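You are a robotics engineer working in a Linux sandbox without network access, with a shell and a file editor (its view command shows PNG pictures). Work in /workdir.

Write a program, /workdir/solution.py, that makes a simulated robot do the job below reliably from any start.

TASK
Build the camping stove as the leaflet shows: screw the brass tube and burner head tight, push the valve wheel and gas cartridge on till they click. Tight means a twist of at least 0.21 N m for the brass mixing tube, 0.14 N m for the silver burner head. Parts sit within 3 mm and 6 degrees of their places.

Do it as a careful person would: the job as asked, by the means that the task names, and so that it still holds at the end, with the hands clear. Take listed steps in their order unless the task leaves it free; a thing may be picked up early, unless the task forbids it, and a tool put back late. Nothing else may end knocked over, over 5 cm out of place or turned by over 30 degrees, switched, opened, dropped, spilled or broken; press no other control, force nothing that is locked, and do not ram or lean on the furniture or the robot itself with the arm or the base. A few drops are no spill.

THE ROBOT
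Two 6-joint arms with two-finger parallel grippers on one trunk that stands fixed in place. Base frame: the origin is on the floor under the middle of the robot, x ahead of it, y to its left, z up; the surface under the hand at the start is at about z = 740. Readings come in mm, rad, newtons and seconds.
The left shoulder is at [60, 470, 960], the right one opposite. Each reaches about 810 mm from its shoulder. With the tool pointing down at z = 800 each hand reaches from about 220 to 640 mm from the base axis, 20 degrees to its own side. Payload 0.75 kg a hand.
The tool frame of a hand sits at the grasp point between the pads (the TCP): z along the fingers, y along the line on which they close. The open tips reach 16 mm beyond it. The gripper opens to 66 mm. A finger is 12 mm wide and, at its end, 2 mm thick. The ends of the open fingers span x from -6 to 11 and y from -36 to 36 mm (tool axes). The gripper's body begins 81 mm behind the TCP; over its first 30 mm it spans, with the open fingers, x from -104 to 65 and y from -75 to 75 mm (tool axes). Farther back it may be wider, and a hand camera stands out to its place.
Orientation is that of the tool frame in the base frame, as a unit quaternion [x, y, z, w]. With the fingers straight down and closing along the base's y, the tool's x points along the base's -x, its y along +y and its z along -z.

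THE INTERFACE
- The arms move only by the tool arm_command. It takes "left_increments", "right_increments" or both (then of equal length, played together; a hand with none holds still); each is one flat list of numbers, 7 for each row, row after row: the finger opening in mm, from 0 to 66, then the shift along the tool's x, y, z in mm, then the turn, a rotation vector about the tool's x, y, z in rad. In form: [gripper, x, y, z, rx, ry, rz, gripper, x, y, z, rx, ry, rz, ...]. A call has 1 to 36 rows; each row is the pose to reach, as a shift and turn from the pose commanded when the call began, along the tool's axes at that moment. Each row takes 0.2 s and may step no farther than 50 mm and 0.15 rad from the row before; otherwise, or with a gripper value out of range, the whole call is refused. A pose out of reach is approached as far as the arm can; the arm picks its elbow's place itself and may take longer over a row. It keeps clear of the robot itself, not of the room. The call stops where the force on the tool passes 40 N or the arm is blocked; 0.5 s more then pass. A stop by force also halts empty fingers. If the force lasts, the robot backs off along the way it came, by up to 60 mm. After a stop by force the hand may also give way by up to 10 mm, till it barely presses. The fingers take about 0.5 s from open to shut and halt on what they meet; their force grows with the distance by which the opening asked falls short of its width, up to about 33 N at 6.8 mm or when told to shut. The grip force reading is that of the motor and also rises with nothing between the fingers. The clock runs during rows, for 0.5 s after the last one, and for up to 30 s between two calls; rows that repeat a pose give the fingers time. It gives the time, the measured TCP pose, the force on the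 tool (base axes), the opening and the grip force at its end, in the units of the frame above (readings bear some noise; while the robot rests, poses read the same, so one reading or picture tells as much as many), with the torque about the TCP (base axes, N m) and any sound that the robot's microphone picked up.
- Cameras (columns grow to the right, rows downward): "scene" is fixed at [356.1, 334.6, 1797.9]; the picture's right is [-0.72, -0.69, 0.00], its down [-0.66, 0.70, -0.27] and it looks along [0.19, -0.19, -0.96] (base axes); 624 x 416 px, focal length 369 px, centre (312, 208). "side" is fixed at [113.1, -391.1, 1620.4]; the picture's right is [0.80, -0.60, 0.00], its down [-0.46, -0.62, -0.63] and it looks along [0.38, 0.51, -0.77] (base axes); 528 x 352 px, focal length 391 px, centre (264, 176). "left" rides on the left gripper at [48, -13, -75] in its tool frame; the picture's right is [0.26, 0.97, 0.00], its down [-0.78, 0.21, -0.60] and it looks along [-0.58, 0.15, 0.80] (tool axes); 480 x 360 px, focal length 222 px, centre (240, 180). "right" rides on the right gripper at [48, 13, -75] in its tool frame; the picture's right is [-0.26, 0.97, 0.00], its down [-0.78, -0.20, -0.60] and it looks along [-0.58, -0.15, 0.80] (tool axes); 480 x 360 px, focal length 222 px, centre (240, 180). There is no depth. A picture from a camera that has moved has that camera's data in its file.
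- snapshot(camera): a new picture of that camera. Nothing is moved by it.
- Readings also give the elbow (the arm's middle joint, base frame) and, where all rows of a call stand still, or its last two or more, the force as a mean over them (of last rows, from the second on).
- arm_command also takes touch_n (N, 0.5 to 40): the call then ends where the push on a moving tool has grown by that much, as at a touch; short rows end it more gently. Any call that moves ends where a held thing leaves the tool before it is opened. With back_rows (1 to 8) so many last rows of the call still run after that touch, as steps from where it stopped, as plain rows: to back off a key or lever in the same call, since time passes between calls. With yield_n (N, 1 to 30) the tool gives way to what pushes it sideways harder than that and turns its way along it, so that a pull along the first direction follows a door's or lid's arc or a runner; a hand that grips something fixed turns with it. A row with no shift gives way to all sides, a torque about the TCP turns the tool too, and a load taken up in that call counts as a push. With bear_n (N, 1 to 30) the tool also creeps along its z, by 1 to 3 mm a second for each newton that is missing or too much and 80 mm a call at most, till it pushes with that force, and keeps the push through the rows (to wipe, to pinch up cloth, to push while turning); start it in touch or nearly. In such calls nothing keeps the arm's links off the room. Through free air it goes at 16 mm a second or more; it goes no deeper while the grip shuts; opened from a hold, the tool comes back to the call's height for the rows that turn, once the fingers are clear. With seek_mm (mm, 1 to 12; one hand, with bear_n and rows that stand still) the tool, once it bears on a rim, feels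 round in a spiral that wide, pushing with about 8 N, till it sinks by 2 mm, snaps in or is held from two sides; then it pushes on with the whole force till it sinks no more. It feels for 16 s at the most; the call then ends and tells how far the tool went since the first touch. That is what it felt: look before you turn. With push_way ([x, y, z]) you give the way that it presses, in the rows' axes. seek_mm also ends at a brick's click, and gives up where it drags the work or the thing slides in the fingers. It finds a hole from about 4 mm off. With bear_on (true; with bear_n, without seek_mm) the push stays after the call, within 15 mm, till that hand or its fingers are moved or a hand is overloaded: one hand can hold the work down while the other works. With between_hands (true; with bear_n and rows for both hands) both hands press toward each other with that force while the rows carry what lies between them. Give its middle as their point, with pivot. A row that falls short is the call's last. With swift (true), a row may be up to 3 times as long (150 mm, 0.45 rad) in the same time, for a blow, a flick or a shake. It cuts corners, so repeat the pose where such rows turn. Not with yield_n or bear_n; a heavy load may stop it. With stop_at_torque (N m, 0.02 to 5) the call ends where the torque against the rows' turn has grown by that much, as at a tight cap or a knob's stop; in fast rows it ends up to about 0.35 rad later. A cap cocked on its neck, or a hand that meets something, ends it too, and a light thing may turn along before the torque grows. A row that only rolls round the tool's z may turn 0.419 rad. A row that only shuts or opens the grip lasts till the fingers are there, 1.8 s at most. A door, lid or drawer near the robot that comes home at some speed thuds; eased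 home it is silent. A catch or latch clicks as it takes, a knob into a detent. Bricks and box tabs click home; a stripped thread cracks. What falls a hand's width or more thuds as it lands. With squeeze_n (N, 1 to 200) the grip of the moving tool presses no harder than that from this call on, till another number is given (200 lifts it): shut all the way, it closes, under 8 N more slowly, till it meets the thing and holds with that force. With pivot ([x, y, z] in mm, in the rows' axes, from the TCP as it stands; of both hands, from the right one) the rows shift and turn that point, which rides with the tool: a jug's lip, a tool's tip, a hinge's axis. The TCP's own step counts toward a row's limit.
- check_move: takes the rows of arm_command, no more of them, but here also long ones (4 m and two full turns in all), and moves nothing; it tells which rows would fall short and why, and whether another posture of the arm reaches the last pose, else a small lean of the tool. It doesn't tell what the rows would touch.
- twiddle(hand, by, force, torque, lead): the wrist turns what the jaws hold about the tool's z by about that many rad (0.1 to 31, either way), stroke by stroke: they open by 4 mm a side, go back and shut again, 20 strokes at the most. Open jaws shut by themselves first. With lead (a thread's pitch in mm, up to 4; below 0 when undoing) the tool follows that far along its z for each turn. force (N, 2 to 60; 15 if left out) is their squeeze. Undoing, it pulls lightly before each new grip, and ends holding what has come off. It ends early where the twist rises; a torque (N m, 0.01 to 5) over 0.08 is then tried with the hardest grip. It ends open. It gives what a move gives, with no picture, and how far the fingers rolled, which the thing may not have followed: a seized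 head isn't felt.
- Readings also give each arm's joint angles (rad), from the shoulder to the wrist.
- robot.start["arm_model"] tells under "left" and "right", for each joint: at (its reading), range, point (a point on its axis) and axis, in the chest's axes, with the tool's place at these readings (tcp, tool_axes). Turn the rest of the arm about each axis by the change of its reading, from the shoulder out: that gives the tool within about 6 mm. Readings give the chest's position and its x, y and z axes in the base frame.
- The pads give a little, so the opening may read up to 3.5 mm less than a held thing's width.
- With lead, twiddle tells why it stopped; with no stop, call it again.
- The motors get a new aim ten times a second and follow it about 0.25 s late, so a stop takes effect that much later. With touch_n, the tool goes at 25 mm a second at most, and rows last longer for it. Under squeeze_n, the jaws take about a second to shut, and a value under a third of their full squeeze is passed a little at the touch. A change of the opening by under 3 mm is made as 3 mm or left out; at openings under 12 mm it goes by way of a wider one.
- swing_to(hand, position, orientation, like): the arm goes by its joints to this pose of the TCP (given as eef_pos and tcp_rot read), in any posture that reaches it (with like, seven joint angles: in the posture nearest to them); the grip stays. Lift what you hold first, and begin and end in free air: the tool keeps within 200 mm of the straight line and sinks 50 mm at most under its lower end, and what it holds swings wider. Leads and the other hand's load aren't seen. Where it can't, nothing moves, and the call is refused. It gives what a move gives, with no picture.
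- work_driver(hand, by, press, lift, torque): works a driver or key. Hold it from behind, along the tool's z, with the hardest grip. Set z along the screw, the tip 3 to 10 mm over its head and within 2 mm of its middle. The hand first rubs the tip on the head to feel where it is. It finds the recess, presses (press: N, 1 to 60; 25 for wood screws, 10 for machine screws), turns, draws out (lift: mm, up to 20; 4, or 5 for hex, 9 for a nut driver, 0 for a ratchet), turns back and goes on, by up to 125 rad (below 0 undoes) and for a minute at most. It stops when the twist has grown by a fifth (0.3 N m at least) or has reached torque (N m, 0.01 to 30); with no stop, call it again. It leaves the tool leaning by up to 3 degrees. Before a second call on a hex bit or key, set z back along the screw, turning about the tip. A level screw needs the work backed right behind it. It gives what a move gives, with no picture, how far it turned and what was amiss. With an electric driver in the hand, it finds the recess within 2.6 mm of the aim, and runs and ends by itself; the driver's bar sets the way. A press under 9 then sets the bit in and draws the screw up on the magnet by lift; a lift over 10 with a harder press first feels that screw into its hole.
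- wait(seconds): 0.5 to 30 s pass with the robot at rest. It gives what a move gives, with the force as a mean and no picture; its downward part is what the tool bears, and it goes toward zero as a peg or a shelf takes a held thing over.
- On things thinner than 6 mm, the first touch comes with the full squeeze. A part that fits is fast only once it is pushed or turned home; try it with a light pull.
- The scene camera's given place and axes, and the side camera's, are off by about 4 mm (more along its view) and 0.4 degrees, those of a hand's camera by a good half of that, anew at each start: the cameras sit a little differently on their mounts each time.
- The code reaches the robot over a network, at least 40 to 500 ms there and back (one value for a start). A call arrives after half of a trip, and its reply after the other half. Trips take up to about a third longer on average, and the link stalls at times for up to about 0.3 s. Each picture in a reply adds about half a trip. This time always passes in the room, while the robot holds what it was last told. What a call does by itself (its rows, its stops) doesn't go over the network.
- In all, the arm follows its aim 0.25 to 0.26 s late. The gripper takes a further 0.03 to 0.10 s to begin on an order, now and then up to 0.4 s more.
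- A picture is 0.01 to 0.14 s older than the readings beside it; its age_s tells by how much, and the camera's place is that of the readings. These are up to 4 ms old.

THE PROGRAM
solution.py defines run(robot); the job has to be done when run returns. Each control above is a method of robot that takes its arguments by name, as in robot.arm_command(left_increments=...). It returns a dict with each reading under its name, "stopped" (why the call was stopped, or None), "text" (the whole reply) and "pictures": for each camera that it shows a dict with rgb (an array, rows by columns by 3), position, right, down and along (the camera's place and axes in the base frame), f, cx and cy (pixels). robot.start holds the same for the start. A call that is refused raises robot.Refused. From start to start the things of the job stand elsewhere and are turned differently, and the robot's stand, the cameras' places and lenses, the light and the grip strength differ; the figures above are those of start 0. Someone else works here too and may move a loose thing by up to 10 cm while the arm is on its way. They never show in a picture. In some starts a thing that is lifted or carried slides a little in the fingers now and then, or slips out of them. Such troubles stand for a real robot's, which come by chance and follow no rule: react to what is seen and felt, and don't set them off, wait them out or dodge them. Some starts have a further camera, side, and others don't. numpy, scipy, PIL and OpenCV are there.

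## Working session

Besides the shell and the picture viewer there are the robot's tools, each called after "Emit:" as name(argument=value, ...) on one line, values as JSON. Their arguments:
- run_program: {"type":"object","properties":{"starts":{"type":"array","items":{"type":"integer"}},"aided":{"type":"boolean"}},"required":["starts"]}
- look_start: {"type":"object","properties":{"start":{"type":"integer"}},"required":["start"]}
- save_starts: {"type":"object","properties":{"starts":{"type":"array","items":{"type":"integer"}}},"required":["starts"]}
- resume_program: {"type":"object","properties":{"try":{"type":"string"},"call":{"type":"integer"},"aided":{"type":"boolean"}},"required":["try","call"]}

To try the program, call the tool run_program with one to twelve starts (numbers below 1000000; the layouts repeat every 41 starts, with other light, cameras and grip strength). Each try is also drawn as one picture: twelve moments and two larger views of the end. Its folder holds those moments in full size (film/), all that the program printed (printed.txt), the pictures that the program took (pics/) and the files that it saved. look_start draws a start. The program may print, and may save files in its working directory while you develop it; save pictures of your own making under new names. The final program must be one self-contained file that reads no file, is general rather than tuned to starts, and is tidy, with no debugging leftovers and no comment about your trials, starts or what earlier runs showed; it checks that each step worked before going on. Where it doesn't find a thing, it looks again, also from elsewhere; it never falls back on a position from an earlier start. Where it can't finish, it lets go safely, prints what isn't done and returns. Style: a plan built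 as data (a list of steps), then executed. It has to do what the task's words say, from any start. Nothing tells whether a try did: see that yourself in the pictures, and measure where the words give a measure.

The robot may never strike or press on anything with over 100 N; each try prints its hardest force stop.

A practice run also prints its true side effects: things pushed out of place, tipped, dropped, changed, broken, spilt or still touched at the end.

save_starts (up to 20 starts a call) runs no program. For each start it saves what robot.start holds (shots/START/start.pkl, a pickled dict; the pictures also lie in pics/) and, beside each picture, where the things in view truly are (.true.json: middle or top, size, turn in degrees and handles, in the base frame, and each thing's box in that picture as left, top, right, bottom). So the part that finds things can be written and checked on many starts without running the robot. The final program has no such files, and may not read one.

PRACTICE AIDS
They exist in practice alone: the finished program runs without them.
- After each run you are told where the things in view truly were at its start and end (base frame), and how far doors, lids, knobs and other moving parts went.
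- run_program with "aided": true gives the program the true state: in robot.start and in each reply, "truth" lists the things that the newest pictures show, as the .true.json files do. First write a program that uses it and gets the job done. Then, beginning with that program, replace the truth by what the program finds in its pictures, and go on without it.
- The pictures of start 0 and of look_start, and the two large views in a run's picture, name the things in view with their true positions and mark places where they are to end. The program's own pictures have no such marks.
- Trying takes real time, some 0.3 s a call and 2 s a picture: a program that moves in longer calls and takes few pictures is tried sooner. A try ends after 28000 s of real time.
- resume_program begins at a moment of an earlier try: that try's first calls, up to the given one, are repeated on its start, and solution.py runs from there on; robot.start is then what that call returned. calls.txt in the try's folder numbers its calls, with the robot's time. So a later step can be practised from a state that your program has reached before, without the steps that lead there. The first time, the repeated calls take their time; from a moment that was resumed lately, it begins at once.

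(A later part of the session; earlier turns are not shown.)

Emit:
run_program(starts=[124,128,131,132,127,162,129,134,145,146,153,139])

```text
start 124: the program ran to its end; ended at 2150 s after 807 calls; force stops 0; side effects: none; picture: runs/036_start124/film.png
truly, at the start (base frame, mm): black slotted dish middle [454.0, -247.0, 763.0], turned 103.0 degrees; steel pot arm middle [474.0, 489.0, 789.0], turned 0.0 degrees; steel pot arm middle [474.0, 439.0, 789.0], turned 0.0 degrees; steel pot arm middle [474.0, 389.0, 789.0], turned 0.0 degrees; gold wind petal middle [608.0, 524.0, 784.0], turned 0.0 degrees; gold wind petal middle [608.0, 484.0, 784.0], turned 0.0 degrees; gold wind petal middle [608.0, 444.0, 784.0], turned 0.0 degrees; gold wind petal middle [608.0, 404.0, 784.0], turned 0.0 degrees; gold wind petal middle [608.0, 364.0, 784.0], turned 0.0 degrees; gold wind petal middle [608.0, 324.0, 784.0], turned 0.0 degrees; brass mixing tube middle [400.0, -40.0, 772.0], turned -145.0 degrees; silver burner head middle [516.0, -91.0, 762.0], turned 102.0 degrees; black valve wheel middle [576.0, -31.0, 763.0], turned 126.0 degrees; blue gas cartridge middle [673.0, -33.0, 787.0], turned -180.0 degrees; stove board middle [558.0, 140.0, 753.0], turned -90.0 degrees; orange stove body middle [558.0, 166.0, 786.0], turned -90.0 degrees
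truly, at the end (base frame, mm): black slotted dish middle [513.0, 193.0, 801.0], turned 36.0 degrees; steel pot arm middle [473.0, 164.0, 831.0], turned -144.0 degrees; steel pot arm middle [509.0, 245.0, 831.0], turned 96.0 degrees; steel pot arm middle [558.0, 175.0, 831.0], turned -24.0 degrees; gold wind petal middle [534.0, 519.0, 784.0], turned 5.0 degrees; gold wind petal middle [538.0, 479.0, 784.0], turned 5.0 degrees; gold wind petal middle [541.0, 439.0, 784.0], turned 5.0 degrees; gold wind petal middle [545.0, 400.0, 784.0], turned 5.0 degrees; gold wind petal middle [401.0, 7.0, 780.0], turned 29.0 degrees; gold wind petal middle [548.0, 144.0, 825.0], turned 36.0 degrees; brass mixing tube middle [513.0, 193.0, 823.0], turned -135.0 degrees; silver burner head middle [513.0, 193.0, 838.0], turned 121.0 degrees; black valve wheel middle [521.0, 100.0, 816.0], turned 175.0 degrees; blue gas cartridge middle [648.0, -29.0, 787.0], turned -174.0 degrees; green hiking shorts middle [629.0, -543.0, 773.0], its own corners (two of the hem, then the upper outer ends) [[581.0, -533.0, 741.0], [587.0, -650.0, 741.0], [696.0, -664.0, 745.0], [722.0, -515.0, 743.0]], the middle of its top edge [650.0, -619.0, 741.0], 19% lying open
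Trying again: the petal 2 doesn't go into its seat.
Trying again: the petal 2 doesn't go into its seat.
Trying again: the petal 2 doesn't go into its seat.
Trying again: the petal 2 doesn't go into its seat.
Stopping: the left hand doesn't get to where it should.
Not done: petal 2, petal 3, petal 4, petal 5, petal 6, cartridge.

start 128: the program ran to its end; ended at 2087 s after 876 calls; force stops 30, the hardest at 40 N; side effects: stove can is still touched; picture: runs/036_start128/film.png
truly, at the start (base frame, mm): black slotted dish middle [553.0, -306.0, 762.0], turned -139.0 degrees; steel pot arm middle [474.0, 489.0, 789.0], turned 0.0 degrees; steel pot arm middle [474.0, 439.0, 789.0], turned 0.0 degrees; steel pot arm middle [474.0, 389.0, 789.0], turned 0.0 degrees; gold wind petal middle [608.0, 524.0, 784.0], turned 0.0 degrees; gold wind petal middle [608.0, 484.0, 784.0], turned 0.0 degrees; gold wind petal middle [608.0, 444.0, 784.0], turned 0.0 degrees; gold wind petal middle [608.0, 404.0, 784.0], turned 0.0 degrees; gold wind petal middle [608.0, 364.0, 784.0], turned 0.0 degrees; gold wind petal middle [608.0, 324.0, 784.0], turned 0.0 degrees; brass mixing tube middle [438.0, 83.0, 772.0], turned -144.0 degrees; silver burner head middle [496.0, 34.0, 762.0], turned -88.0 degrees; black valve wheel middle [585.0, -26.0, 763.0], turned -179.0 degrees; blue gas cartridge middle [673.0, -33.0, 787.0], turned -180.0 degrees; stove board middle [558.0, 140.0, 753.0], turned -90.0 degrees; orange stove body middle [558.0, 167.0, 786.0], turned -90.0 degrees
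truly, at the end (base frame, mm): black slotted dish middle [512.0, 191.0, 801.0], turned -84.0 degrees; steel pot arm middle [471.0, 162.0, 831.0], turned -144.0 degrees; steel pot arm middle [507.0, 240.0, 831.0], turned 96.0 degrees; steel pot arm middle [556.0, 169.0, 831.0], turned -24.0 degrees; gold wind petal middle [536.0, 246.0, 825.0], turned -24.0 degrees; gold wind petal middle [572.0, 197.0, 825.0], turned -84.0 degrees; gold wind petal middle [476.0, 240.0, 825.0], turned 36.0 degrees; gold wind petal middle [451.0, 183.0, 825.0], turned -83.0 degrees; gold wind petal middle [486.0, 136.0, 825.0], turned -24.0 degrees; gold wind petal middle [547.0, 142.0, 825.0], turned 36.0 degrees; brass mixing tube middle [512.0, 191.0, 823.0], turned -125.0 degrees; silver burner head middle [512.0, 191.0, 838.0], turned -52.0 degrees; black valve wheel middle [520.0, 97.0, 816.0], turned -159.0 degrees; blue gas cartridge middle [663.0, 43.0, 957.0], turned 109.0 degrees; stove board middle [517.0, 131.0, 753.0], turned -85.0 degrees; orange stove body middle [515.0, 158.0, 786.0], turned -85.0 degrees
Trying again: the petal 3 doesn't go into its seat.
Trying again: the petal 3 doesn't go into its seat.
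Trying again: the right hand was stopped: stopped in row 4 (right hand): the force on the tool passed its limit at 40 N (the readings are from after the stop); the commanded pose is now the measured one.
Trying again: the right hand was stopped: stopped in row 3 (right hand): the force on the tool passed its limit at 40 N (the readings are from after the stop); the commanded pose is now the measured one.
Trying again: the right hand was stopped: stopped in row 5 (right hand): the force on the tool passed its limit at 40 N (the readings are from after the stop); the commanded pose is now the measured one.
Trying again: the right hand was stopped: stopped in row 5 (right hand): the force on the tool passed its limit at 40 N (the readings are from after the stop); the commanded pose is now the measured one.
Stopping: the right hand was stopped: stopped in row 6 (right hand): the force on the tool passed its limit at 40 N (the readings are from after the stop); the commanded pose is now the measured one.
Not done: cartridge.

start 131: the program ran to its end; ended at 3129 s after 1343 calls; force stops 0; side effects: none; picture: runs/036_start131/film.png
truly, at the start (base frame, mm): black slotted dish middle [476.0, -485.0, 763.0], turned 84.0 degrees; steel pot arm middle [424.0, 289.0, 789.0], turned 0.0 degrees; steel pot arm middle [424.0, 239.0, 789.0], turned 0.0 degrees; steel pot arm middle [424.0, 189.0, 789.0], turned 0.0 degrees; gold wind petal middle [558.0, 324.0, 784.0], turned 0.0 degrees; gold wind petal middle [558.0, 284.0, 784.0], turned 0.0 degrees; gold wind petal middle [558.0, 244.0, 784.0], turned 0.0 degrees; gold wind petal middle [558.0, 204.0, 784.0], turned 0.0 degrees; gold wind petal middle [558.0, 164.0, 784.0], turned 0.0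 degrees; gold wind petal middle [558.0, 124.0, 784.0], turned 0.0 degrees; brass mixing tube middle [377.0, -6.0, 772.0], turned 68.0 degrees; silver burner head middle [408.0, -83.0, 762.0], turned -163.0 degrees; black valve wheel middle [520.0, -167.0, 763.0], turned -139.0 degrees; blue gas cartridge middle [623.0, -233.0, 787.0], turned -180.0 degrees; orange stove body middle [508.0, -34.0, 786.0], turned -90.0 degrees; stove board middle [508.0, -60.0, 753.0], turned -90.0 degrees
truly, at the end (base frame, mm): black slotted dish middle [463.0, -4.0, 801.0], turned 35.0 degrees; steel pot arm middle [421.0, -30.0, 831.0], turned -145.0 degrees; steel pot arm middle [459.0, 46.0, 831.0], turned 95.0 degrees; steel pot arm middle [510.0, -26.0, 830.0], turned -25.0 degrees; gold wind petal middle [489.0, 51.0, 825.0], turned -25.0 degrees; gold wind petal middle [525.0, -5.0, 825.0], turned -64.0 degrees; gold wind petal middle [428.0, 46.0, 825.0], turned -145.0 degrees; gold wind petal middle [402.0, -9.0, 825.0], turned -85.0 degrees; gold wind petal middle [437.0, -59.0, 825.0], turned -25.0 degrees; gold wind petal middle [498.0, -54.0, 825.0], turned -145.0 degrees; brass mixing tube middle [463.0, -4.0, 823.0], turned 35.0 degrees; silver burner head middle [463.0, -4.0, 838.0], turned 161.0 degrees; black valve wheel middle [471.0, -97.0, 816.0], turned -136.0 degrees; blue gas cartridge middle [481.0, -209.0, 788.0], turned -179.0 degrees
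Trying again: the petal 5 doesn't go into its seat.
Trying again: the petal 5 doesn't go into its seat.
Trying again: the petal 5 doesn't go into its seat.
Trying again: the pot arm 1 doesn't sit right.
Trying again: the pot arm 1 doesn't sit right.
Not done: pot arm 1, petal 5.

start 132: the program ran to its end; ended at 2543 s after 1039 calls; force stops 0; side effects: none; picture: runs/036_start132/film.png
truly, at the start (base frame, mm): black slotted dish middle [520.0, -360.0, 763.0], turned 167.0 degrees; steel pot arm middle [474.0, 389.0, 789.0], turned 0.0 degrees; steel pot arm middle [474.0, 339.0, 789.0], turned 0.0 degrees; steel pot arm middle [474.0, 289.0, 789.0], turned 0.0 degrees; gold wind petal middle [608.0, 424.0, 784.0], turned 0.0 degrees; gold wind petal middle [608.0, 384.0, 784.0], turned 0.0 degrees; gold wind petal middle [608.0, 344.0, 784.0], turned 0.0 degrees; gold wind petal middle [608.0, 304.0, 784.0], turned 0.0 degrees; gold wind petal middle [608.0, 264.0, 784.0], turned 0.0 degrees; gold wind petal middle [608.0, 224.0, 784.0], turned 0.0 degrees; brass mixing tube middle [584.0, -153.0, 772.0], turned -55.0 degrees; silver burner head middle [411.0, -197.0, 762.0], turned -136.0 degrees; black valve wheel middle [448.0, 24.0, 763.0], turned 88.0 degrees; blue gas cartridge middle [673.0, -133.0, 787.0], turned -180.0 degrees; orange stove body middle [558.0, 66.0, 786.0], turned -90.0 degrees; stove board middle [558.0, 40.0, 753.0], turned -90.0 degrees
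truly, at the end (base frame, mm): black slotted dish middle [511.0, 95.0, 801.0], turned -85.0 degrees; steel pot arm middle [471.0, 66.0, 831.0], turned -145.0 degrees; steel pot arm middle [509.0, 145.0, 831.0], turned 95.0 degrees; steel pot arm middle [554.0, 72.0, 831.0], turned -25.0 degrees; gold wind petal middle [537.0, 150.0, 825.0], turned -25.0 degrees; gold wind petal middle [571.0, 100.0, 825.0], turned -85.0 degrees; gold wind petal middle [477.0, 145.0, 825.0], turned -145.0 degrees; gold wind petal middle [450.0, 91.0, 825.0], turned -85.0 degrees; gold wind petal middle [483.0, 41.0, 825.0], turned -27.0 degrees; gold wind petal middle [546.0, 45.0, 825.0], turned -145.0 degrees; brass mixing tube middle [512.0, 95.0, 823.0], turned -29.0 degrees; silver burner head middle [512.0, 95.0, 838.0], turned -76.0 degrees; black valve wheel middle [519.0, 1.0, 816.0], turned 92.0 degrees; blue gas cartridge middle [384.0, 2.0, 787.0], turned -149.0 degrees
Trying again: the cartridge doesn't click.
Trying again: the cartridge doesn't click.
Trying again: the cartridge doesn't click.
Trying again: the cartridge doesn't click.
Stopping: the cartridge doesn't click.
Not done: cartridge.

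start 127: the program ran to its end; ended at 2812 s after 1026 calls; force stops 31, the hardest at 40 N; side effects: stove can is still touched; stove can does not stay where it was left; picture: runs/036_start127/film.png
truly, at the start (base frame, mm): black slotted dish middle [539.0, -312.0, 763.0], turned 70.0 degrees; steel pot arm middle [474.0, 439.0, 789.0], turned 0.0 degrees; steel pot arm middle [474.0, 389.0, 789.0], turned 0.0 degrees; steel pot arm middle [474.0, 339.0, 789.0], turned 0.0 degrees; gold wind petal middle [608.0, 474.0, 784.0], turned 0.0 degrees; gold wind petal middle [608.0, 434.0, 784.0], turned 0.0 degrees; gold wind petal middle [608.0, 394.0, 784.0], turned 0.0 degrees; gold wind petal middle [608.0, 354.0, 784.0], turned 0.0 degrees; gold wind petal middle [608.0, 314.0, 784.0], turned 0.0 degrees; gold wind petal middle [608.0, 274.0, 784.0], turned 0.0 degrees; brass mixing tube middle [708.0, 136.0, 772.0], turned 81.0 degrees; silver burner head middle [491.0, -47.0, 762.0], turned 96.0 degrees; black valve wheel middle [406.0, 7.0, 763.0], turned -39.0 degrees; blue gas cartridge middle [673.0, -83.0, 787.0], turned -180.0 degrees; orange stove body middle [558.0, 116.0, 786.0], turned -90.0 degrees; stove board middle [558.0, 90.0, 753.0], turned -90.0 degrees
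truly, at the end (base frame, mm): black slotted dish middle [512.0, 143.0, 801.0], turned 156.0 degrees; steel pot arm middle [471.0, 114.0, 831.0], turned -144.0 degrees; steel pot arm middle [507.0, 192.0, 831.0], turned 96.0 degrees; steel pot arm middle [557.0, 122.0, 831.0], turned -24.0 degrees; gold wind petal middle [537.0, 198.0, 825.0], turned -24.0 degrees; gold wind petal middle [572.0, 149.0, 825.0], turned -84.0 degrees; gold wind petal middle [476.0, 192.0, 825.0], turned 36.0 degrees; gold wind petal middle [451.0, 137.0, 825.0], turned -84.0 degrees; gold wind petal middle [486.0, 88.0, 825.0], turned -24.0 degrees; gold wind petal middle [547.0, 93.0, 825.0], turned -144.0 degrees; brass mixing tube middle [512.0, 143.0, 823.0], turned 135.0 degrees; silver burner head middle [512.0, 143.0, 838.0], turned 127.0 degrees; black valve wheel middle [520.0, 49.0, 816.0], turned -19.0 degrees; blue gas cartridge middle [699.0, -19.0, 986.0], turned 58.0 degrees; stove leaflet middle [870.0, 44.0, 873.0], turned -87.0 degrees; stove board middle [518.0, 82.0, 753.0], turned -85.0 degrees
Trying again: the left hand can't reach that far.
Trying again: the left hand can't reach that far.
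Trying again: the right hand was stopped: stopped in row 4 (right hand): the force on the tool passed its limit at 40 N (the readings are from after the stop); the commanded pose is now the measured one.
Trying again: the right hand was stopped: stopped in row 5 (right hand): the force on the tool passed its limit at 40 N (the readings are from after the stop); the commanded pose is now the measured one.
Trying again: the right hand was stopped: stopped in row 6 (right hand): the force on the tool passed its limit at 40 N (the readings are from after the stop); the commanded pose is now the measured one.
Trying again: the right hand was stopped: stopped in row 3 (right hand): the force on the tool passed its limit at 40 N (the readings are from after the stop); the commanded pose is now the measured one.
Stopping: the right hand was stopped: stopped in row 3 (right hand): the force on the tool passed its limit at 40 N (the readings are from after the stop); the commanded pose is now the measured one.
Not done: cartridge.

start 162: the program ran to its end; ended at 2361 s after 898 calls; force stops 1, the hardest at 40 N; side effects: none; picture: runs/036_start162/film.png
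truly, at the start (base frame, mm): black slotted dish middle [498.0, -377.0, 763.0], turned 116.0 degrees; steel pot arm middle [473.0, 339.0, 789.0], turned 0.0 degrees; steel pot arm middle [473.0, 289.0, 789.0], turned 0.0 degrees; steel pot arm middle [473.0, 239.0, 789.0], turned 0.0 degrees; gold wind petal middle [608.0, 374.0, 784.0], turned 0.0 degrees; gold wind petal middle [608.0, 334.0, 784.0], turned 0.0 degrees; gold wind petal middle [608.0, 294.0, 784.0], turned 0.0 degrees; gold wind petal middle [608.0, 254.0, 784.0], turned 0.0 degrees; gold wind petal middle [608.0, 214.0, 784.0], turned 0.0 degrees; gold wind petal middle [608.0, 174.0, 784.0], turned 0.0 degrees; brass mixing tube middle [427.0, -253.0, 772.0], turned 127.0 degrees; silver burner head middle [456.0, -35.0, 762.0], turned -53.0 degrees; black valve wheel middle [601.0, -240.0, 763.0], turned -155.0 degrees; blue gas cartridge middle [673.0, -183.0, 787.0], turned -180.0 degrees; orange stove body middle [558.0, 17.0, 786.0], turned -90.0 degrees; stove board middle [558.0, -10.0, 753.0], turned -90.0 degrees
truly, at the end (base frame, mm): black slotted dish middle [512.0, 45.0, 801.0], turned 35.0 degrees; steel pot arm middle [388.0, 42.0, 756.0], turned -43.0 degrees; steel pot arm middle [506.0, 94.0, 831.0], turned 95.0 degrees; steel pot arm middle [560.0, 25.0, 831.0], turned -25.0 degrees; gold wind petal middle [533.0, 370.0, 784.0], turned 5.0 degrees; gold wind petal middle [536.0, 331.0, 784.0], turned 5.0 degrees; gold wind petal middle [540.0, 291.0, 784.0], turned 5.0 degrees; gold wind petal middle [543.0, 251.0, 784.0], turned 5.0 degrees; gold wind petal middle [547.0, 211.0, 784.0], turned 5.0 degrees; gold wind petal middle [551.0, 171.0, 784.0], turned 5.0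 degrees; brass mixing tube middle [512.0, 45.0, 823.0], turned -117.0 degrees; silver burner head middle [512.0, 45.0, 838.0], turned -68.0 degrees; black valve wheel middle [520.0, -49.0, 816.0], turned -118.0 degrees; blue gas cartridge middle [646.0, -178.0, 788.0], turned 5.0 degrees
Trying again: the left hand was stopped: stopped in row 10 (left hand): the force on the tool passed its limit at 40 N (the readings are from after the stop); the commanded pose is now the measured one.
Trying again: the pot arm 3 doesn't go into its seat.
Trying again: the pot arm 3 doesn't go into its seat.
Trying again: the pot arm 3 doesn't go into its seat.
Trying again: the pot arm 3 doesn't go into its seat.
Stopping: the pot arm 3 doesn't go into its seat.
Not done: pot arm 3, petal 1, petal 2, petal 3, petal 4, petal 5, petal 6, cartridge.

start 129: the program ran to its end; ended at 2111 s after 784 calls; force stops 0; side effects: none; picture: runs/036_start129/film.png
truly, at the start (base frame, mm): black slotted dish middle [521.0, -229.0, 763.0], turned -61.0 degrees; steel pot arm middle [474.0, 489.0, 789.0], turned 0.0 degrees; steel pot arm middle [474.0, 439.0, 789.0], turned 0.0 degrees; steel pot arm middle [474.0, 389.0, 789.0], turned 0.0 degrees; gold wind petal middle [608.0, 524.0, 784.0], turned 0.0 degrees; gold wind petal middle [608.0, 484.0, 784.0], turned 0.0 degrees; gold wind petal middle [608.0, 444.0, 784.0], turned 0.0 degrees; gold wind petal middle [608.0, 404.0, 784.0], turned 0.0 degrees; gold wind petal middle [608.0, 364.0, 784.0], turned 0.0 degrees; gold wind petal middle [608.0, 324.0, 784.0], turned 0.0 degrees; brass mixing tube middle [552.0, -88.0, 772.0], turned -60.0 degrees; silver burner head middle [659.0, 168.0, 762.0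], turned -32.0 degrees; black valve wheel middle [442.0, 184.0, 763.0], turned 179.0 degrees; blue gas cartridge middle [673.0, -33.0, 787.0], turned -180.0 degrees; stove board middle [558.0, 140.0, 753.0], turned -90.0 degrees; orange stove body middle [558.0, 166.0, 786.0], turned -90.0 degrees
truly, at the end (base frame, mm): black slotted dish middle [511.0, 193.0, 801.0], turned -85.0 degrees; steel pot arm middle [470.0, 164.0, 831.0], turned -145.0 degrees; steel pot arm middle [506.0, 242.0, 831.0], turned 95.0 degrees; steel pot arm middle [556.0, 172.0, 831.0], turned -24.0 degrees; gold wind petal middle [534.0, 517.0, 784.0], turned 5.0 degrees; gold wind petal middle [595.0, 188.0, 764.0], turned -55.0 degrees; gold wind petal middle [476.0, 242.0, 825.0], turned 35.0 degrees; gold wind petal middle [451.0, 187.0, 825.0], turned -85.0 degrees; gold wind petal middle [486.0, 137.0, 825.0], turned -25.0 degrees; gold wind petal middle [547.0, 143.0, 825.0], turned 35.0 degrees; brass mixing tube middle [512.0, 192.0, 823.0], turned -22.0 degrees; silver burner head middle [512.0, 192.0, 838.0], turned -30.0 degrees; black valve wheel middle [520.0, 99.0, 816.0], turned -178.0 degrees; blue gas cartridge middle [648.0, -31.0, 787.0], turned -174.0 degrees; green hiking shorts middle [629.0, -543.0, 773.0], its own corners (two of the hem, then the upper outer ends) [[581.0, -533.0, 741.0], [587.0, -650.0, 741.0], [696.0, -664.0, 745.0], [722.0, -515.0, 743.0]], the middle of its top edge [650.0, -619.0, 741.0], 19% lying open
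Trying again: the petal 5 doesn't sit right.
Trying again: the petal 5 isn't to be found.
Trying again: no hand can bring the petal 5 to its place.
Trying again: no hand can bring the petal 5 to its place.
Stopping: no hand can bring the petal 5 to its place.
Not done: petal 5, petal 6, cartridge.

start 134: the program ran to its end; ended at 961 s after 278 calls; force stops 0; side effects: none; picture: runs/036_start134/film.png
truly, at the start (base frame, mm): black slotted dish middle [497.0, -391.0, 763.0], turned -117.0 degrees; steel pot arm middle [424.0, 389.0, 789.0], turned 0.0 degrees; steel pot arm middle [424.0, 339.0, 789.0], turned 0.0 degrees; steel pot arm middle [424.0, 289.0, 789.0], turned 0.0 degrees; gold wind petal middle [558.0, 424.0, 784.0], turned 0.0 degrees; gold wind petal middle [558.0, 384.0, 784.0], turned 0.0 degrees; gold wind petal middle [558.0, 344.0, 784.0], turned 0.0 degrees; gold wind petal middle [558.0, 304.0, 784.0], turned 0.0 degrees; gold wind petal middle [558.0, 264.0, 784.0], turned 0.0 degrees; gold wind petal middle [558.0, 224.0, 784.0], turned 0.0 degrees; brass mixing tube middle [546.0, -83.0, 772.0], turned -56.0 degrees; silver burner head middle [354.0, -116.0, 762.0], turned -162.0 degrees; black valve wheel middle [408.0, 41.0, 763.0], turned 89.0 degrees; blue gas cartridge middle [623.0, -133.0, 787.0], turned -180.0 degrees; orange stove body middle [508.0, 66.0, 786.0], turned -90.0 degrees; stove board middle [508.0, 40.0, 753.0], turned -90.0 degrees
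truly, at the end (base frame, mm): black slotted dish middle [469.0, -90.0, 783.0], turned 62.0 degrees; steel pot arm middle [354.0, 377.0, 789.0], turned 5.0 degrees; steel pot arm middle [358.0, 327.0, 789.0], turned 5.0 degrees; steel pot arm middle [362.0, 277.0, 789.0], turned 5.0 degrees; gold wind petal middle [485.0, 420.0, 784.0], turned 5.0 degrees; gold wind petal middle [488.0, 380.0, 784.0], turned 5.0 degrees; gold wind petal middle [492.0, 341.0, 784.0], turned 5.0 degrees; gold wind petal middle [495.0, 301.0, 784.0], turned 5.0 degrees; gold wind petal middle [499.0, 261.0, 784.0], turned 5.0 degrees; gold wind petal middle [502.0, 221.0, 784.0], turned 5.0 degrees; silver burner head middle [329.0, -133.0, 762.0], turned -157.0 degrees; black valve wheel middle [372.0, 30.0, 763.0], turned 94.0 degrees; blue gas cartridge middle [597.0, -127.0, 787.0], turned 1.0 degrees; green hiking shorts middle [579.0, -643.0, 773.0], its own corners (two of the hem, then the upper outer ends) [[531.0, -633.0, 741.0], [537.0, -750.0, 741.0], [646.0, -764.0, 745.0], [672.0, -615.0, 743.0]], the middle of its top edge [600.0, -719.0, 741.0], 19% lying open
Trying again: the dish slipped out of the right hand.
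Trying again: the dish isn't to be found.
Trying again: the dish isn't to be found.
Trying again: the dish isn't to be found.
Stopping: the dish isn't to be found.
Not done: dish, tube, head, wheel, pot arm 1, pot arm 2, pot arm 3, petal 1, petal 2, petal 3, petal 4, petal 5, petal 6, cartridge.

start 145: the program ran to its end; ended at 2003 s after 785 calls; force stops 0; side effects: none; picture: runs/036_start145/film.png
truly, at the start (base frame, mm): black slotted dish middle [433.0, -395.0, 763.0], turned -60.0 degrees; steel pot arm middle [324.0, 389.0, 789.0], turned 0.0 degrees; steel pot arm middle [324.0, 339.0, 789.0], turned 0.0 degrees; steel pot arm middle [324.0, 289.0, 789.0], turned 0.0 degrees; gold wind petal middle [458.0, 424.0, 784.0], turned 0.0 degrees; gold wind petal middle [458.0, 384.0, 784.0], turned 0.0 degrees; gold wind petal middle [458.0, 344.0, 784.0], turned 0.0 degrees; gold wind petal middle [458.0, 304.0, 784.0], turned 0.0 degrees; gold wind petal middle [458.0, 264.0, 784.0], turned 0.0 degrees; gold wind petal middle [458.0, 224.0, 784.0], turned 0.0 degrees; brass mixing tube middle [314.0, -185.0, 772.0], turned 101.0 degrees; silver burner head middle [315.0, 90.0, 762.0], turned -73.0 degrees; black valve wheel middle [428.0, -78.0, 763.0], turned -97.0 degrees; blue gas cartridge middle [523.0, -133.0, 787.0], turned -180.0 degrees; orange stove body middle [408.0, 66.0, 786.0], turned -90.0 degrees; stove board middle [408.0, 40.0, 753.0], turned -90.0 degrees
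truly, at the end (base frame, mm): black slotted dish middle [409.0, 100.0, 801.0], turned 151.0 degrees; steel pot arm middle [368.0, 74.0, 831.0], turned -149.0 degrees; steel pot arm middle [406.0, 149.0, 831.0], turned 91.0 degrees; steel pot arm middle [453.0, 77.0, 831.0], turned -29.0 degrees; gold wind petal middle [439.0, 153.0, 825.0], turned -29.0 degrees; gold wind petal middle [470.0, 101.0, 825.0], turned -89.0 degrees; gold wind petal middle [376.0, 152.0, 825.0], turned -147.0 degrees; gold wind petal middle [348.0, 100.0, 825.0], turned -90.0 degrees; gold wind petal middle [379.0, 47.0, 825.0], turned -29.0 degrees; gold wind petal middle [442.0, 49.0, 825.0], turned -148.0 degrees; brass mixing tube middle [409.0, 101.0, 823.0], turned -141.0 degrees; silver burner head middle [409.0, 101.0, 838.0], turned -106.0 degrees; black valve wheel middle [409.0, 7.0, 816.0], turned -84.0 degrees; blue gas cartridge middle [269.0, -11.0, 787.0], turned -104.0 degrees; green hiking shorts middle [479.0, -643.0, 773.0], its own corners (two of the hem, then the upper outer ends) [[431.0, -633.0, 741.0], [437.0, -750.0, 741.0], [546.0, -764.0, 745.0], [572.0, -615.0, 743.0]], the middle of its top edge [500.0, -719.0, 741.0], 19% lying open
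Trying again: the right hand doesn't get to where it should.
Trying again: the cartridge slipped out of the right hand.
Trying again: the right hand doesn't get to where it should.
Trying again: the cartridge slipped out of the right hand.
Stopping: the right hand doesn't get to where it should.
Not done: cartridge.

start 146: the program ran to its end; ended at 560 s after 156 calls; force stops 0; side effects: none; picture: runs/036_start146/film.png
truly, at the start (base frame, mm): black slotted dish middle [605.0, -282.0, 763.0], turned -47.0 degrees; steel pot arm middle [473.0, 489.0, 789.0], turned 0.0 degrees; steel pot arm middle [473.0, 439.0, 789.0], turned 0.0 degrees; steel pot arm middle [473.0, 389.0, 789.0], turned 0.0 degrees; gold wind petal middle [608.0, 524.0, 784.0], turned 0.0 degrees; gold wind petal middle [608.0, 484.0, 784.0], turned 0.0 degrees; gold wind petal middle [608.0, 444.0, 784.0], turned 0.0 degrees; gold wind petal middle [608.0, 404.0, 784.0], turned 0.0 degrees; gold wind petal middle [608.0, 364.0, 784.0], turned 0.0 degrees; gold wind petal middle [608.0, 324.0, 784.0], turned 0.0 degrees; brass mixing tube middle [398.0, 70.0, 772.0], turned 178.0 degrees; silver burner head middle [491.0, -72.0, 762.0], turned 100.0 degrees; black valve wheel middle [506.0, -19.0, 763.0], turned -101.0 degrees; blue gas cartridge middle [673.0, -33.0, 787.0], turned -180.0 degrees; orange stove body middle [558.0, 167.0, 786.0], turned -90.0 degrees; stove board middle [558.0, 140.0, 753.0], turned -90.0 degrees
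truly, at the end (base frame, mm): black slotted dish middle [603.0, -284.0, 763.0], turned -42.0 degrees; steel pot arm middle [403.0, 473.0, 789.0], turned 5.0 degrees; steel pot arm middle [407.0, 424.0, 789.0], turned 5.0 degrees; steel pot arm middle [412.0, 374.0, 789.0], turned 5.0 degrees; gold wind petal middle [534.0, 517.0, 784.0], turned 5.0 degrees; gold wind petal middle [538.0, 477.0, 784.0], turned 5.0 degrees; gold wind petal middle [541.0, 438.0, 784.0], turned 5.0 degrees; gold wind petal middle [545.0, 398.0, 784.0], turned 5.0 degrees; gold wind petal middle [548.0, 358.0, 784.0], turned 5.0 degrees; gold wind petal middle [552.0, 318.0, 784.0], turned 5.0 degrees; brass mixing tube middle [366.0, 50.0, 772.0], turned -177.0 degrees; silver burner head middle [471.0, -85.0, 762.0], turned 105.0 degrees; black valve wheel middle [481.0, -30.0, 763.0], turned -96.0 degrees; blue gas cartridge middle [648.0, -31.0, 788.0], turned -175.0 degrees; green hiking shorts middle [629.0, -542.0, 773.0], its own corners (two of the hem, then the upper outer ends) [[581.0, -532.0, 741.0], [587.0, -649.0, 741.0], [696.0, -664.0, 745.0], [722.0, -515.0, 743.0]], the middle of its top edge [651.0, -619.0, 741.0], 19% lying open
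Trying again: no hand can bring the dish to its place.
Trying again: no hand can bring the dish to its place.
Trying again: no hand can bring the dish to its place.
Trying again: no hand can bring the dish to its place.
Stopping: no hand can bring the dish to its place.
Not done: dish, tube, head, wheel, pot arm 1, pot arm 2, pot arm 3, petal 1, petal 2, petal 3, petal 4, petal 5, petal 6, cartridge.

start 153: the program ran to its end; ended at 1044 s after 369 calls; force stops 0; side effects: none; picture: runs/036_start153/film.png
truly, at the start (base frame, mm): black slotted dish middle [455.0, -443.0, 763.0], turned 86.0 degrees; steel pot arm middle [374.0, 339.0, 789.0], turned 0.0 degrees; steel pot arm middle [374.0, 289.0, 789.0], turned 0.0 degrees; steel pot arm middle [374.0, 239.0, 789.0], turned 0.0 degrees; gold wind petal middle [508.0, 375.0, 784.0], turned 0.0 degrees; gold wind petal middle [508.0, 335.0, 784.0], turned 0.0 degrees; gold wind petal middle [508.0, 295.0, 784.0], turned 0.0 degrees; gold wind petal middle [508.0, 255.0, 784.0], turned 0.0 degrees; gold wind petal middle [508.0, 215.0, 784.0], turned 0.0 degrees; gold wind petal middle [508.0, 175.0, 784.0], turned 0.0 degrees; brass mixing tube middle [460.0, -140.0, 772.0], turned 5.0 degrees; silver burner head middle [546.0, 27.0, 762.0], turned 1.0 degrees; black valve wheel middle [408.0, -219.0, 763.0], turned 95.0 degrees; blue gas cartridge middle [573.0, -183.0, 787.0], turned -180.0 degrees; orange stove body middle [458.0, 16.0, 786.0], turned -90.0 degrees; stove board middle [458.0, -10.0, 753.0], turned -90.0 degrees
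truly, at the end (base frame, mm): black slotted dish middle [458.0, 50.0, 801.0], turned 29.0 degrees; steel pot arm middle [374.0, 337.0, 789.0], turned 0.0 degrees; steel pot arm middle [374.0, 287.0, 789.0], turned 0.0 degrees; steel pot arm middle [374.0, 237.0, 789.0], turned 0.0 degrees; gold wind petal middle [508.0, 375.0, 784.0], turned 0.0 degrees; gold wind petal middle [508.0, 335.0, 784.0], turned 0.0 degrees; gold wind petal middle [508.0, 295.0, 784.0], turned 0.0 degrees; gold wind petal middle [508.0, 255.0, 784.0], turned 0.0 degrees; gold wind petal middle [508.0, 215.0, 784.0], turned 0.0 degrees; gold wind petal middle [508.0, 175.0, 784.0], turned 0.0 degrees; brass mixing tube middle [458.0, 50.0, 823.0], turned 9.0 degrees; silver burner head middle [546.0, 27.0, 762.0], turned 1.0 degrees; black valve wheel middle [408.0, -219.0, 763.0], turned 95.0 degrees; blue gas cartridge middle [573.0, -184.0, 788.0], turned 0.0 degrees; green hiking shorts middle [529.0, -693.0, 773.0], its own corners (two of the hem, then the upper outer ends) [[481.0, -683.0, 741.0], [487.0, -800.0, 741.0], [596.0, -814.0, 745.0], [622.0, -665.0, 743.0]], the middle of its top edge [550.0, -769.0, 741.0], 19% lying open
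Trying again: no hand can bring the head to its place.
Trying again: the head isn't to be found.
Trying again: the head isn't to be found.
Trying again: the head isn't to be found.
Stopping: the head isn't to be found.
Not done: head, wheel, pot arm 1, pot arm 2, pot arm 3, petal 1, petal 2, petal 3, petal 4, petal 5, petal 6, cartridge.

start 139: the program ran to its end; ended at 2094 s after 835 calls; force stops 0; side effects: stove petal is still touched; picture: runs/036_start139/film.png
truly, at the start (base frame, mm): black slotted dish middle [346.0, -445.0, 763.0], turned 69.0 degrees; steel pot arm middle [374.0, 289.0, 789.0], turned 0.0 degrees; steel pot arm middle [374.0, 239.0, 789.0], turned 0.0 degrees; steel pot arm middle [374.0, 189.0, 789.0], turned 0.0 degrees; gold wind petal middle [508.0, 324.0, 784.0], turned 0.0 degrees; gold wind petal middle [508.0, 284.0, 784.0], turned 0.0 degrees; gold wind petal middle [508.0, 244.0, 784.0], turned 0.0 degrees; gold wind petal middle [508.0, 204.0, 784.0], turned 0.0 degrees; gold wind petal middle [508.0, 164.0, 784.0], turned 0.0 degrees; gold wind petal middle [508.0, 124.0, 784.0], turned 0.0 degrees; brass mixing tube middle [406.0, -257.0, 772.0], turned 95.0 degrees; silver burner head middle [314.0, -84.0, 762.0], turned -125.0 degrees; black valve wheel middle [304.0, -326.0, 763.0], turned -17.0 degrees; blue gas cartridge middle [573.0, -233.0, 787.0], turned -180.0 degrees; orange stove body middle [458.0, -34.0, 786.0], turned -90.0 degrees; stove board middle [458.0, -60.0, 753.0], turned -90.0 degrees
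truly, at the end (base frame, mm): black slotted dish middle [458.0, 0.0, 801.0], turned -90.0 degrees; steel pot arm middle [413.0, -27.0, 830.0], turned -150.0 degrees; steel pot arm middle [458.0, 49.0, 831.0], turned 90.0 degrees; steel pot arm middle [501.0, -24.0, 831.0], turned -30.0 degrees; gold wind petal middle [509.0, 322.0, 784.0], turned 0.0 degrees; gold wind petal middle [509.0, 282.0, 784.0], turned 0.0 degrees; gold wind petal middle [509.0, 242.0, 784.0], turned 0.0 degrees; gold wind petal middle [509.0, 202.0, 784.0], turned 0.0 degrees; gold wind petal middle [509.0, 162.0, 784.0], turned 0.0 degrees; gold wind petal middle [107.0, -51.0, 141.0], turned 10.0 degrees; brass mixing tube middle [458.0, 0.0, 823.0], turned 135.0 degrees; silver burner head middle [458.0, 0.0, 838.0], turned 162.0 degrees; black valve wheel middle [458.0, -94.0, 816.0], turned 12.0 degrees; blue gas cartridge middle [573.0, -234.0, 787.0], turned -180.0 degrees; green hiking shorts middle [529.0, -743.0, 773.0], its own corners (two of the hem, then the upper outer ends) [[481.0, -733.0, 741.0], [487.0, -850.0, 741.0], [596.0, -864.0, 745.0], [622.0, -715.0, 743.0]], the middle of its top edge [550.0, -819.0, 741.0], 19% lying open
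Trying again: the petal 1 doesn't go into its seat.
Trying again: the petal 1 doesn't sit right.
Trying again: the petal 1 doesn't sit right.
Trying again: the petal 1 doesn't sit right.
Stopping: the petal 1 doesn't go into its seat.
Not done: petal 1, petal 2, petal 3, petal 4, petal 5, petal 6, cartridge.
```

```bash
cd /workdir && ls runs | tail -14 && cat ins.py | head -40 && cat src/x_dev.py
```

```text
035_start92
035_start94
036_start124
036_start127
036_start128
036_start129
036_start131
036_start132
036_start134
036_start139
036_start145
036_start146
036_start153
036_start162
"""python ins.py RUN : insertion tries per step"""
import sys,glob,re,numpy as np
rows=[]
for d in sorted(glob.glob(f'runs/{sys.argv[1]}*')):
    out=[]; cur=None
    for l in open(d+'/notes.txt'):
        m=re.match(r'\[(\d+)\] STEP (.*)',l)
        if m:
            n=m[2].replace('pot arm ','a').replace('petal ','p')[:2]
            if not cur or cur['n']!=n: cur=dict(n=n,tries=0,st=0,tilt=0,F=[]); out.append(cur)
        m=re.match(r'\[\d+\] direct \S+ stretch (\S+) tilt (\S+)',l)
        if m: cur['st'],cur['tilt']=float(m[1]),float(m[2])
        if re.match(r'\[\d+\]\s+try',l): cur['tries']+=1
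        m=re.match(r'\[\d+\]\s+toward .*\[(.*?)\]$',l)
        if m and not cur['tries']: cur['F'].append(np.linalg.norm(np.array(m[1].split(),float)))
    rows+=[(c['st'],max(c['F'])) for c in out if c['F']]
    print(d.split('start')[-1],' '.join(f"{c['n']}:{c['tries']}"+(f"({c['st']:.0f},{c['tilt']:.0f})" if c['tries']>2 else '') for c in out if c['n']!='re'))
if len(sys.argv)>2:
    R=np.array(rows)
    for a,b in zip((300,500,540,560,570,580,585,590),(500,540,560,570,580,585,590,610)):
        f=R[(R[:,0]>=a)&(R[:,0]<b),1]
        if len(f): print(a,b,len(f),'mean %.0f max %.0f'%(f.mean(),f.max()))


import pickle, time, traceback, builtins
_NF=[]
def say(*a):
    if not _NF: _NF.append(open('notes.txt','w'))
    builtins.print(*a,file=_NF[0],flush=True)
LOG=[]; VERB=[1]; TAG=['']; BENCH=[None]; CLOCK=dict(calls=0.,pics=0.)
np.set_printoptions(precision=2,suppress=True,linewidth=170)
def TRACE(tag,arm,fit):
    say(f'  {arm.side[0] if arm else "-"} {tag} n{fit.count} sup{fit.support:.2f} z{fit.surprise:.1f}',np.r_[fit.x[:3],fit.x[3:]/DEG] if tag!='look' else (lambda g:np.r_[g[:3],g[3:]/DEG])(gap(inv(fit.start),inv(fit.T))),f'#{len(LOG)-hasattr(fit.picture,"rec")}')
    p=fit.picture; B=BENCH[0]
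    if not hasattr(p,'rec'):
        p.rec=dict(rgb=p.rgb,f=p.f,fits=[],tag=TAG[0],given=p.given,t=now(),side=None); LOG.append(p.rec)
    if arm: p.rec.update(side=arm.side,q=arm.q,gap=arm.gap,cam=arm.camera(),tool=arm.tool(),otool=B.other(arm).tool(),ogap=B.other(arm).gap,things={n:t.T for n,t in B.things.items()},error=arm.error)
    p.rec['fits'].append((tag,fit.T,fit.linear(*fit.visible())[0].astype(np.float32) if fit.count>0 else np.zeros((0,2)),fit.support))
def now(): return max(x.reply["time_s"] for x in BENCH[0].arms)
def NOTE(*a):
    if a[0]=='STEP': TAG[0]=a[1]; checkpoint(WORKER[0],a[1].replace(' ',''))
    say(f'[{now():.0f}]',*[np.round(x,2) if isinstance(x,float) else x for x in a])
def PEEK(W,arm,what):
    if TAG[0]!='cartridge': return
    B=W.bench; p=B.picture(arm.side); t=B.things['cartridge']; b=B.things['body']; seat=Seat(b,*PLAN[-1].seat)
    f=B.fit(arm,p,t,cov=spread(2,3,2,3,2,.01)); g=B.fit(arm,p,b,cov=spread(1,1,2,2,1,1)); TRACE('peek',arm,f); TRACE('peekbody',arm,g)
    NOTE('peek',what,'can',gap(seat.T,arm.camera()@f.T)[:5]*[1,1,1,57,57],'body',gap(np.eye(4),arm.camera()@g.T)*[1,1,1,57,57,57],'gap',arm.gap,arm.reading('gripper_force'),'tool',arm.tool()[:3,3])
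class Counted:
    def __init__(s,r): s._r=r; s.n=0; s.start=r.start; s.Refused=r.Refused
    def __getattr__(s,k):
        f=getattr(s._r,k)
        def g(*a,**kw):
            t=time.monotonic(); out=f(*a,**kw); s.n+=1; CLOCK['pics' if k=='snapshot' else 'calls']+=time.monotonic()-t
            o=[l for l in out.get('text','').split('\n') if not l.startswith(('left_','right_','chest','time')) and 'joints allow' not in l and 'stops so far' not in l and l.strip()] if k!='snapshot' else []
            if o: say(f'  !! call {s.n} {k} t={out.get("time_s")}',o)
            return out
        return g
def _ids(): return {k:v for k,v in globals().items() if isinstance(v,(Shape,type))}
DONE=set(); WORKER=[None]
def checkpoint(W,name):
    while name in DONE: name+='+'
    DONE.add(name); ids={id(v):k for k,v in _ids().items()}; ids[id(W.robot)]='ROBOT'
    class P(pickle.Pickler):
        def persistent_id(s,o): return ids.get(id(o))
    P(open(f'ck_{name}.pkl','wb')).dump((W,W.robot.n)); say('CHECKPOINT',name,'call',W.robot.n)
def resume(robot,run,name):
    import glob
    ids=_ids(); ids['ROBOT']=robot
    class U(pickle.Unpickler):
        def persistent_load(s,k): return ids[k]
    W,n=U(open(glob.glob(f'/workdir/runs/{run}*/ck_{name}.pkl')[0],'rb')).load(); robot.n=n; BENCH[0]=W.bench; WORKER[0]=W
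    return W
_init=Carrier.__init__
def _i(s,r): _init(s,r); BENCH[0]=s.bench; WORKER[0]=s
Carrier.__init__=_i
final_run=run
def run(robot):
    R=Counted(robot); t0=time.monotonic()
    try: main(R)
    except Exception as e: say(traceback.format_exc()); print('CRASH',repr(e)[:200])
    pickle.dump(LOG,open('log.pkl','wb'))
    say('real',time.monotonic()-t0,'cpu',time.process_time(),CLOCK,'calls',R.n,'pics',len(LOG))
```

```bash
cd /workdir && for n in 124 128 131 132 127 162 129 145 139; do echo == $n; grep -E "STEP|slid|still" runs/036_start$n/notes.txt | grep -A100 "pot arm 1" | sed 's/  */ /g' | cut -c1-70 | head -12; done
```

```text
== 124
[1604] STEP pot arm 1
[1644] still [ 0.78 0.15 0.1 0.12 -0.05 -0. ]
[1679] STEP pot arm 2
[1723] slid [ 2. 0.13 -9.61 0.14 -0.89 -0.04]
[1758] STEP pot arm 3
[1797] still [ 0.46 0.15 0.04 0.13 0.04 -0.02]
[1834] STEP petal 1
[1922] STEP petal 2
[1991] STEP petal 2
[2022] STEP petal 2
[2055] STEP petal 2
[2091] STEP petal 2
== 128
[1332] STEP pot arm 1
[1385] STEP pot arm 2
[1435] STEP pot arm 3
[1488] STEP petal 1
[1571] STEP petal 2
[1630] STEP petal 3
[1683] STEP petal 3
[1715] STEP petal 3
[1749] STEP petal 4
[1801] STEP petal 5
[1869] STEP petal 6
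[1931] STEP cartridge
== 131
[1493] STEP pot arm 1
[1549] STEP pot arm 2
[1598] STEP pot arm 3
[1695] STEP petal 1
[1797] STEP petal 2
[1894] STEP petal 3
[1944] STEP petal 4
[1987] STEP petal 5
[2057] STEP petal 5
[2135] STEP petal 5
[2192] STEP petal 5
[2259] STEP petal 6
== 132
[1636] STEP pot arm 1
[1702] STEP pot arm 2
[1770] STEP pot arm 3
[1828] STEP petal 1
[1940] STEP petal 2
[2009] STEP petal 3
[2063] STEP petal 4
[2112] STEP petal 5
[2191] STEP petal 6
[2244] STEP cartridge
[2353] STEP cartridge
[2396] STEP cartridge
== 127
[1769] STEP pot arm 1
[1809] still [ 0.5 0.16 0.34 0.12 -0.06 -0.01]
[1884] STEP pot arm 2
[1925] still [-0.34 0.15 -0.73 0.15 1.05 -0.04]
[1963] STEP pot arm 3
[2004] still [ 0.64 0.18 0.2 0.13 -0.26 -0. ]
[2038] STEP petal 1
[2148] STEP petal 2
[2205] still [ 0.08 0.09 -1.04 0.1 0.14 -0.08]
[2254] STEP petal 3
[2303] still [ 0.69 0.08 -0.12 0.08 -0.57 0.02]
[2338] STEP petal 4
== 162
[1842] STEP pot arm 1
[1920] STEP pot arm 2
[1991] STEP pot arm 3
[2107] STEP pot arm 3
[2179] STEP pot arm 3
[2225] STEP pot arm 3
[2271] STEP pot arm 3
== 129
[1301] STEP pot arm 1
[1338] still [-1.28 0.13 -0.75 0.17 1.53 -0.07]
[1384] STEP pot arm 2
[1423] still [ 0.11 0.15 0.63 0.11 0.1 -0.02]
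[1453] STEP pot arm 3
[1493] still [ 0.38 0.07 0.48 0.04 -0.31 -0.01]
[1526] STEP petal 1
[1575] still [ 0.39 0.14 -0.36 0.18 0.01 -0. ]
[1619] STEP petal 2
[1685] STEP petal 3
[1748] STEP petal 4
[1803] STEP petal 5
== 145
[1106] STEP pot arm 1
[1140] still [ 0.14 -0. 0.24 -0.03 -0.01 0.03]
[1173] STEP pot arm 2
[1214] still [-0.23 -0.01 0.27 -0.03 0.3 0.01]
[1245] STEP pot arm 3
[1282] still [ 0.58 0.12 -0.06 0.09 -0.21 -0.02]
[1314] STEP petal 1
[1420] STEP petal 2
[1488] STEP petal 3
[1548] STEP petal 4
[1597] STEP petal 5
[1660] STEP petal 6
== 139
[1481] STEP pot arm 1
[1538] STEP pot arm 2
[1586] STEP pot arm 3
[1685] STEP petal 1
[1793] STEP petal 1
[1843] STEP petal 1
[1914] STEP petal 1
[1987] STEP petal 1
```

```bash
cd /workdir && for n in 124 128 131 132 127 162 129 145 139; do echo == $n; grep -E " shown " runs/036_start$n/notes.txt | sed 's/  */ /g' | cut -c1-90 | head -9; done; python ins.py 036; cat vf.py
```

```text
== 124
 r shown n112 sup0.84 z0.8 [ 1.5 0.79 0.2 0.26 0.2 -0. ] #106
 r shown n127 sup0.80 z2.1 [ 1.93 0.56 -9.99 0.37 -0.89 -0.09] #113
 r shown n109 sup0.83 z0.8 [ 0.87 0.84 0.07 0.3 0.24 -0.1 ] #120
== 128
== 131
 r shown n113 sup0.81 z1.2 [ 2.47 1.21 -1.49 0.45 -1.99 -0.08] #204
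 r shown n112 sup0.83 z1.1 [ 5.82 1.06 -1.4 0.39 -5.9 -0.08] #214
 r shown n113 sup0.85 z1.4 [ 9.09 1.17 -1.02 0.49 -10.71 -0.07] #236
 r shown n114 sup0.85 z1.8 [ 13.86 1.23 -0.5 0.51 -16.15 -0.02] #246
== 132
== 127
 r shown n107 sup0.85 z0.8 [ 0.88 0.94 0.72 0.27 0.14 -0.06] #114
 r shown n107 sup0.82 z0.9 [-0.08 0.87 -1.75 0.33 1.4 -0.07] #123
 r shown n105 sup0.83 z1.2 [ 0.92 1.17 0.32 0.23 -0.12 -0.01] #130
 r shown n101 sup0.80 z1.9 [ 0.1 0.74 -2.32 0.3 0.25 -0.27] #146
 r shown n108 sup0.74 z0.9 [ 1.03 0.65 -0.3 0.22 -0.65 0.11] #153
 r shown n114 sup0.79 z1.5 [ 0.87 0.96 -6.24 0.13 -0.06 -0.14] #160
 r shown n109 sup0.79 z0.6 [ 0.18 0.53 0.01 0.3 1.42 -0.06] #167
 r shown n107 sup0.75 z0.2 [ 0.48 0.06 -1.15 0.03 -0.12 0.01] #174
== 162
== 129
 r shown n110 sup0.81 z1.0 [-1.75 1.01 -1.98 0.35 1.81 -0.15] #100
 r shown n104 sup0.81 z0.9 [ 0.2 0.86 1.44 0.27 0.34 -0.17] #108
 r shown n101 sup0.84 z0.4 [ 0.51 0.42 1.08 0.06 -0.24 -0.08] #115
 r shown n113 sup0.83 z0.9 [ 0.88 0.72 -1.01 0.5 0.14 0.03] #122
== 145
 r shown n102 sup0.80 z0.3 [ 0.25 0.16 0.52 -0.13 0.07 0.09] #77
 r shown n100 sup0.81 z0.4 [-0.31 0.24 0.56 -0.18 0.44 0.01] #84
 r shown n99 sup0.76 z0.9 [ 0.91 0.83 -0.22 0.14 -0.13 -0.08] #91
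== 139
124 di:1 tu:1 he:1 wh:1 a1:1 a2:1 a3:1 p1:1 p2:4(534,10)
127 di:1 tu:1 he:1 wh:1 a1:3(572,10) a2:1 a3:1 p1:1 p2:1 p3:1 p4:1 p5:1 p6:1 ca:0
128 di:1 tu:1 he:1 wh:1 a1:1 a2:1 a3:1 p1:1 p2:1 p3:3(429,10) p4:1 p5:1 p6:1 ca:0
129 di:1 tu:1 he:1 wh:1 a1:2 a2:1 a3:1 p1:1 p2:1 p3:1 p4:1 p5:3(577,30)
131 di:1 tu:1 he:1 wh:1 a1:1 a2:1 a3:1 p1:1 p2:1 p3:1 p4:1 p5:7(588,49) p6:1 ca:1 a1:2 p2:1 p5:1 a1:2 p5:1
132 di:1 tu:1 he:1 wh:1 a1:1 a2:2 a3:1 p1:1 p2:1 p3:1 p4:1 p5:1 p6:1 ca:5(496,54)
134 di:0
139 di:1 tu:1 he:1 wh:1 a1:1 a2:1 a3:1 p1:7(554,10)
145 di:1 tu:1 he:1 wh:1 a1:1 a2:1 a3:1 p1:1 p2:1 p3:1 p4:1 p5:1 p6:1 ca:0
146 di:0
153 di:1 tu:1 he:0
162 di:1 tu:1 he:2 wh:1 a1:1 a2:1 a3:7(464,69)
"""python vf.py RUN i j k ... [crop=x0,y0,x1,y1] : overlays of logged fits"""
exec(open('dv.py').read())
a=sys.argv[2:]; o=dict(x.split('=') for x in a if '=' in x); R=recs(sys.argv[1])
ps=[R[int(i)] for i in a if '=' not in i]
showfits(ps,cols=int(o.get('cols',3)),s=int(o.get('s',400)) if 'crop' not in o else float(o.get('s',3)),crop=eval(o['crop']) if 'crop' in o else 'auto',skip=o.get('skip','look,far,body').split(','))
```

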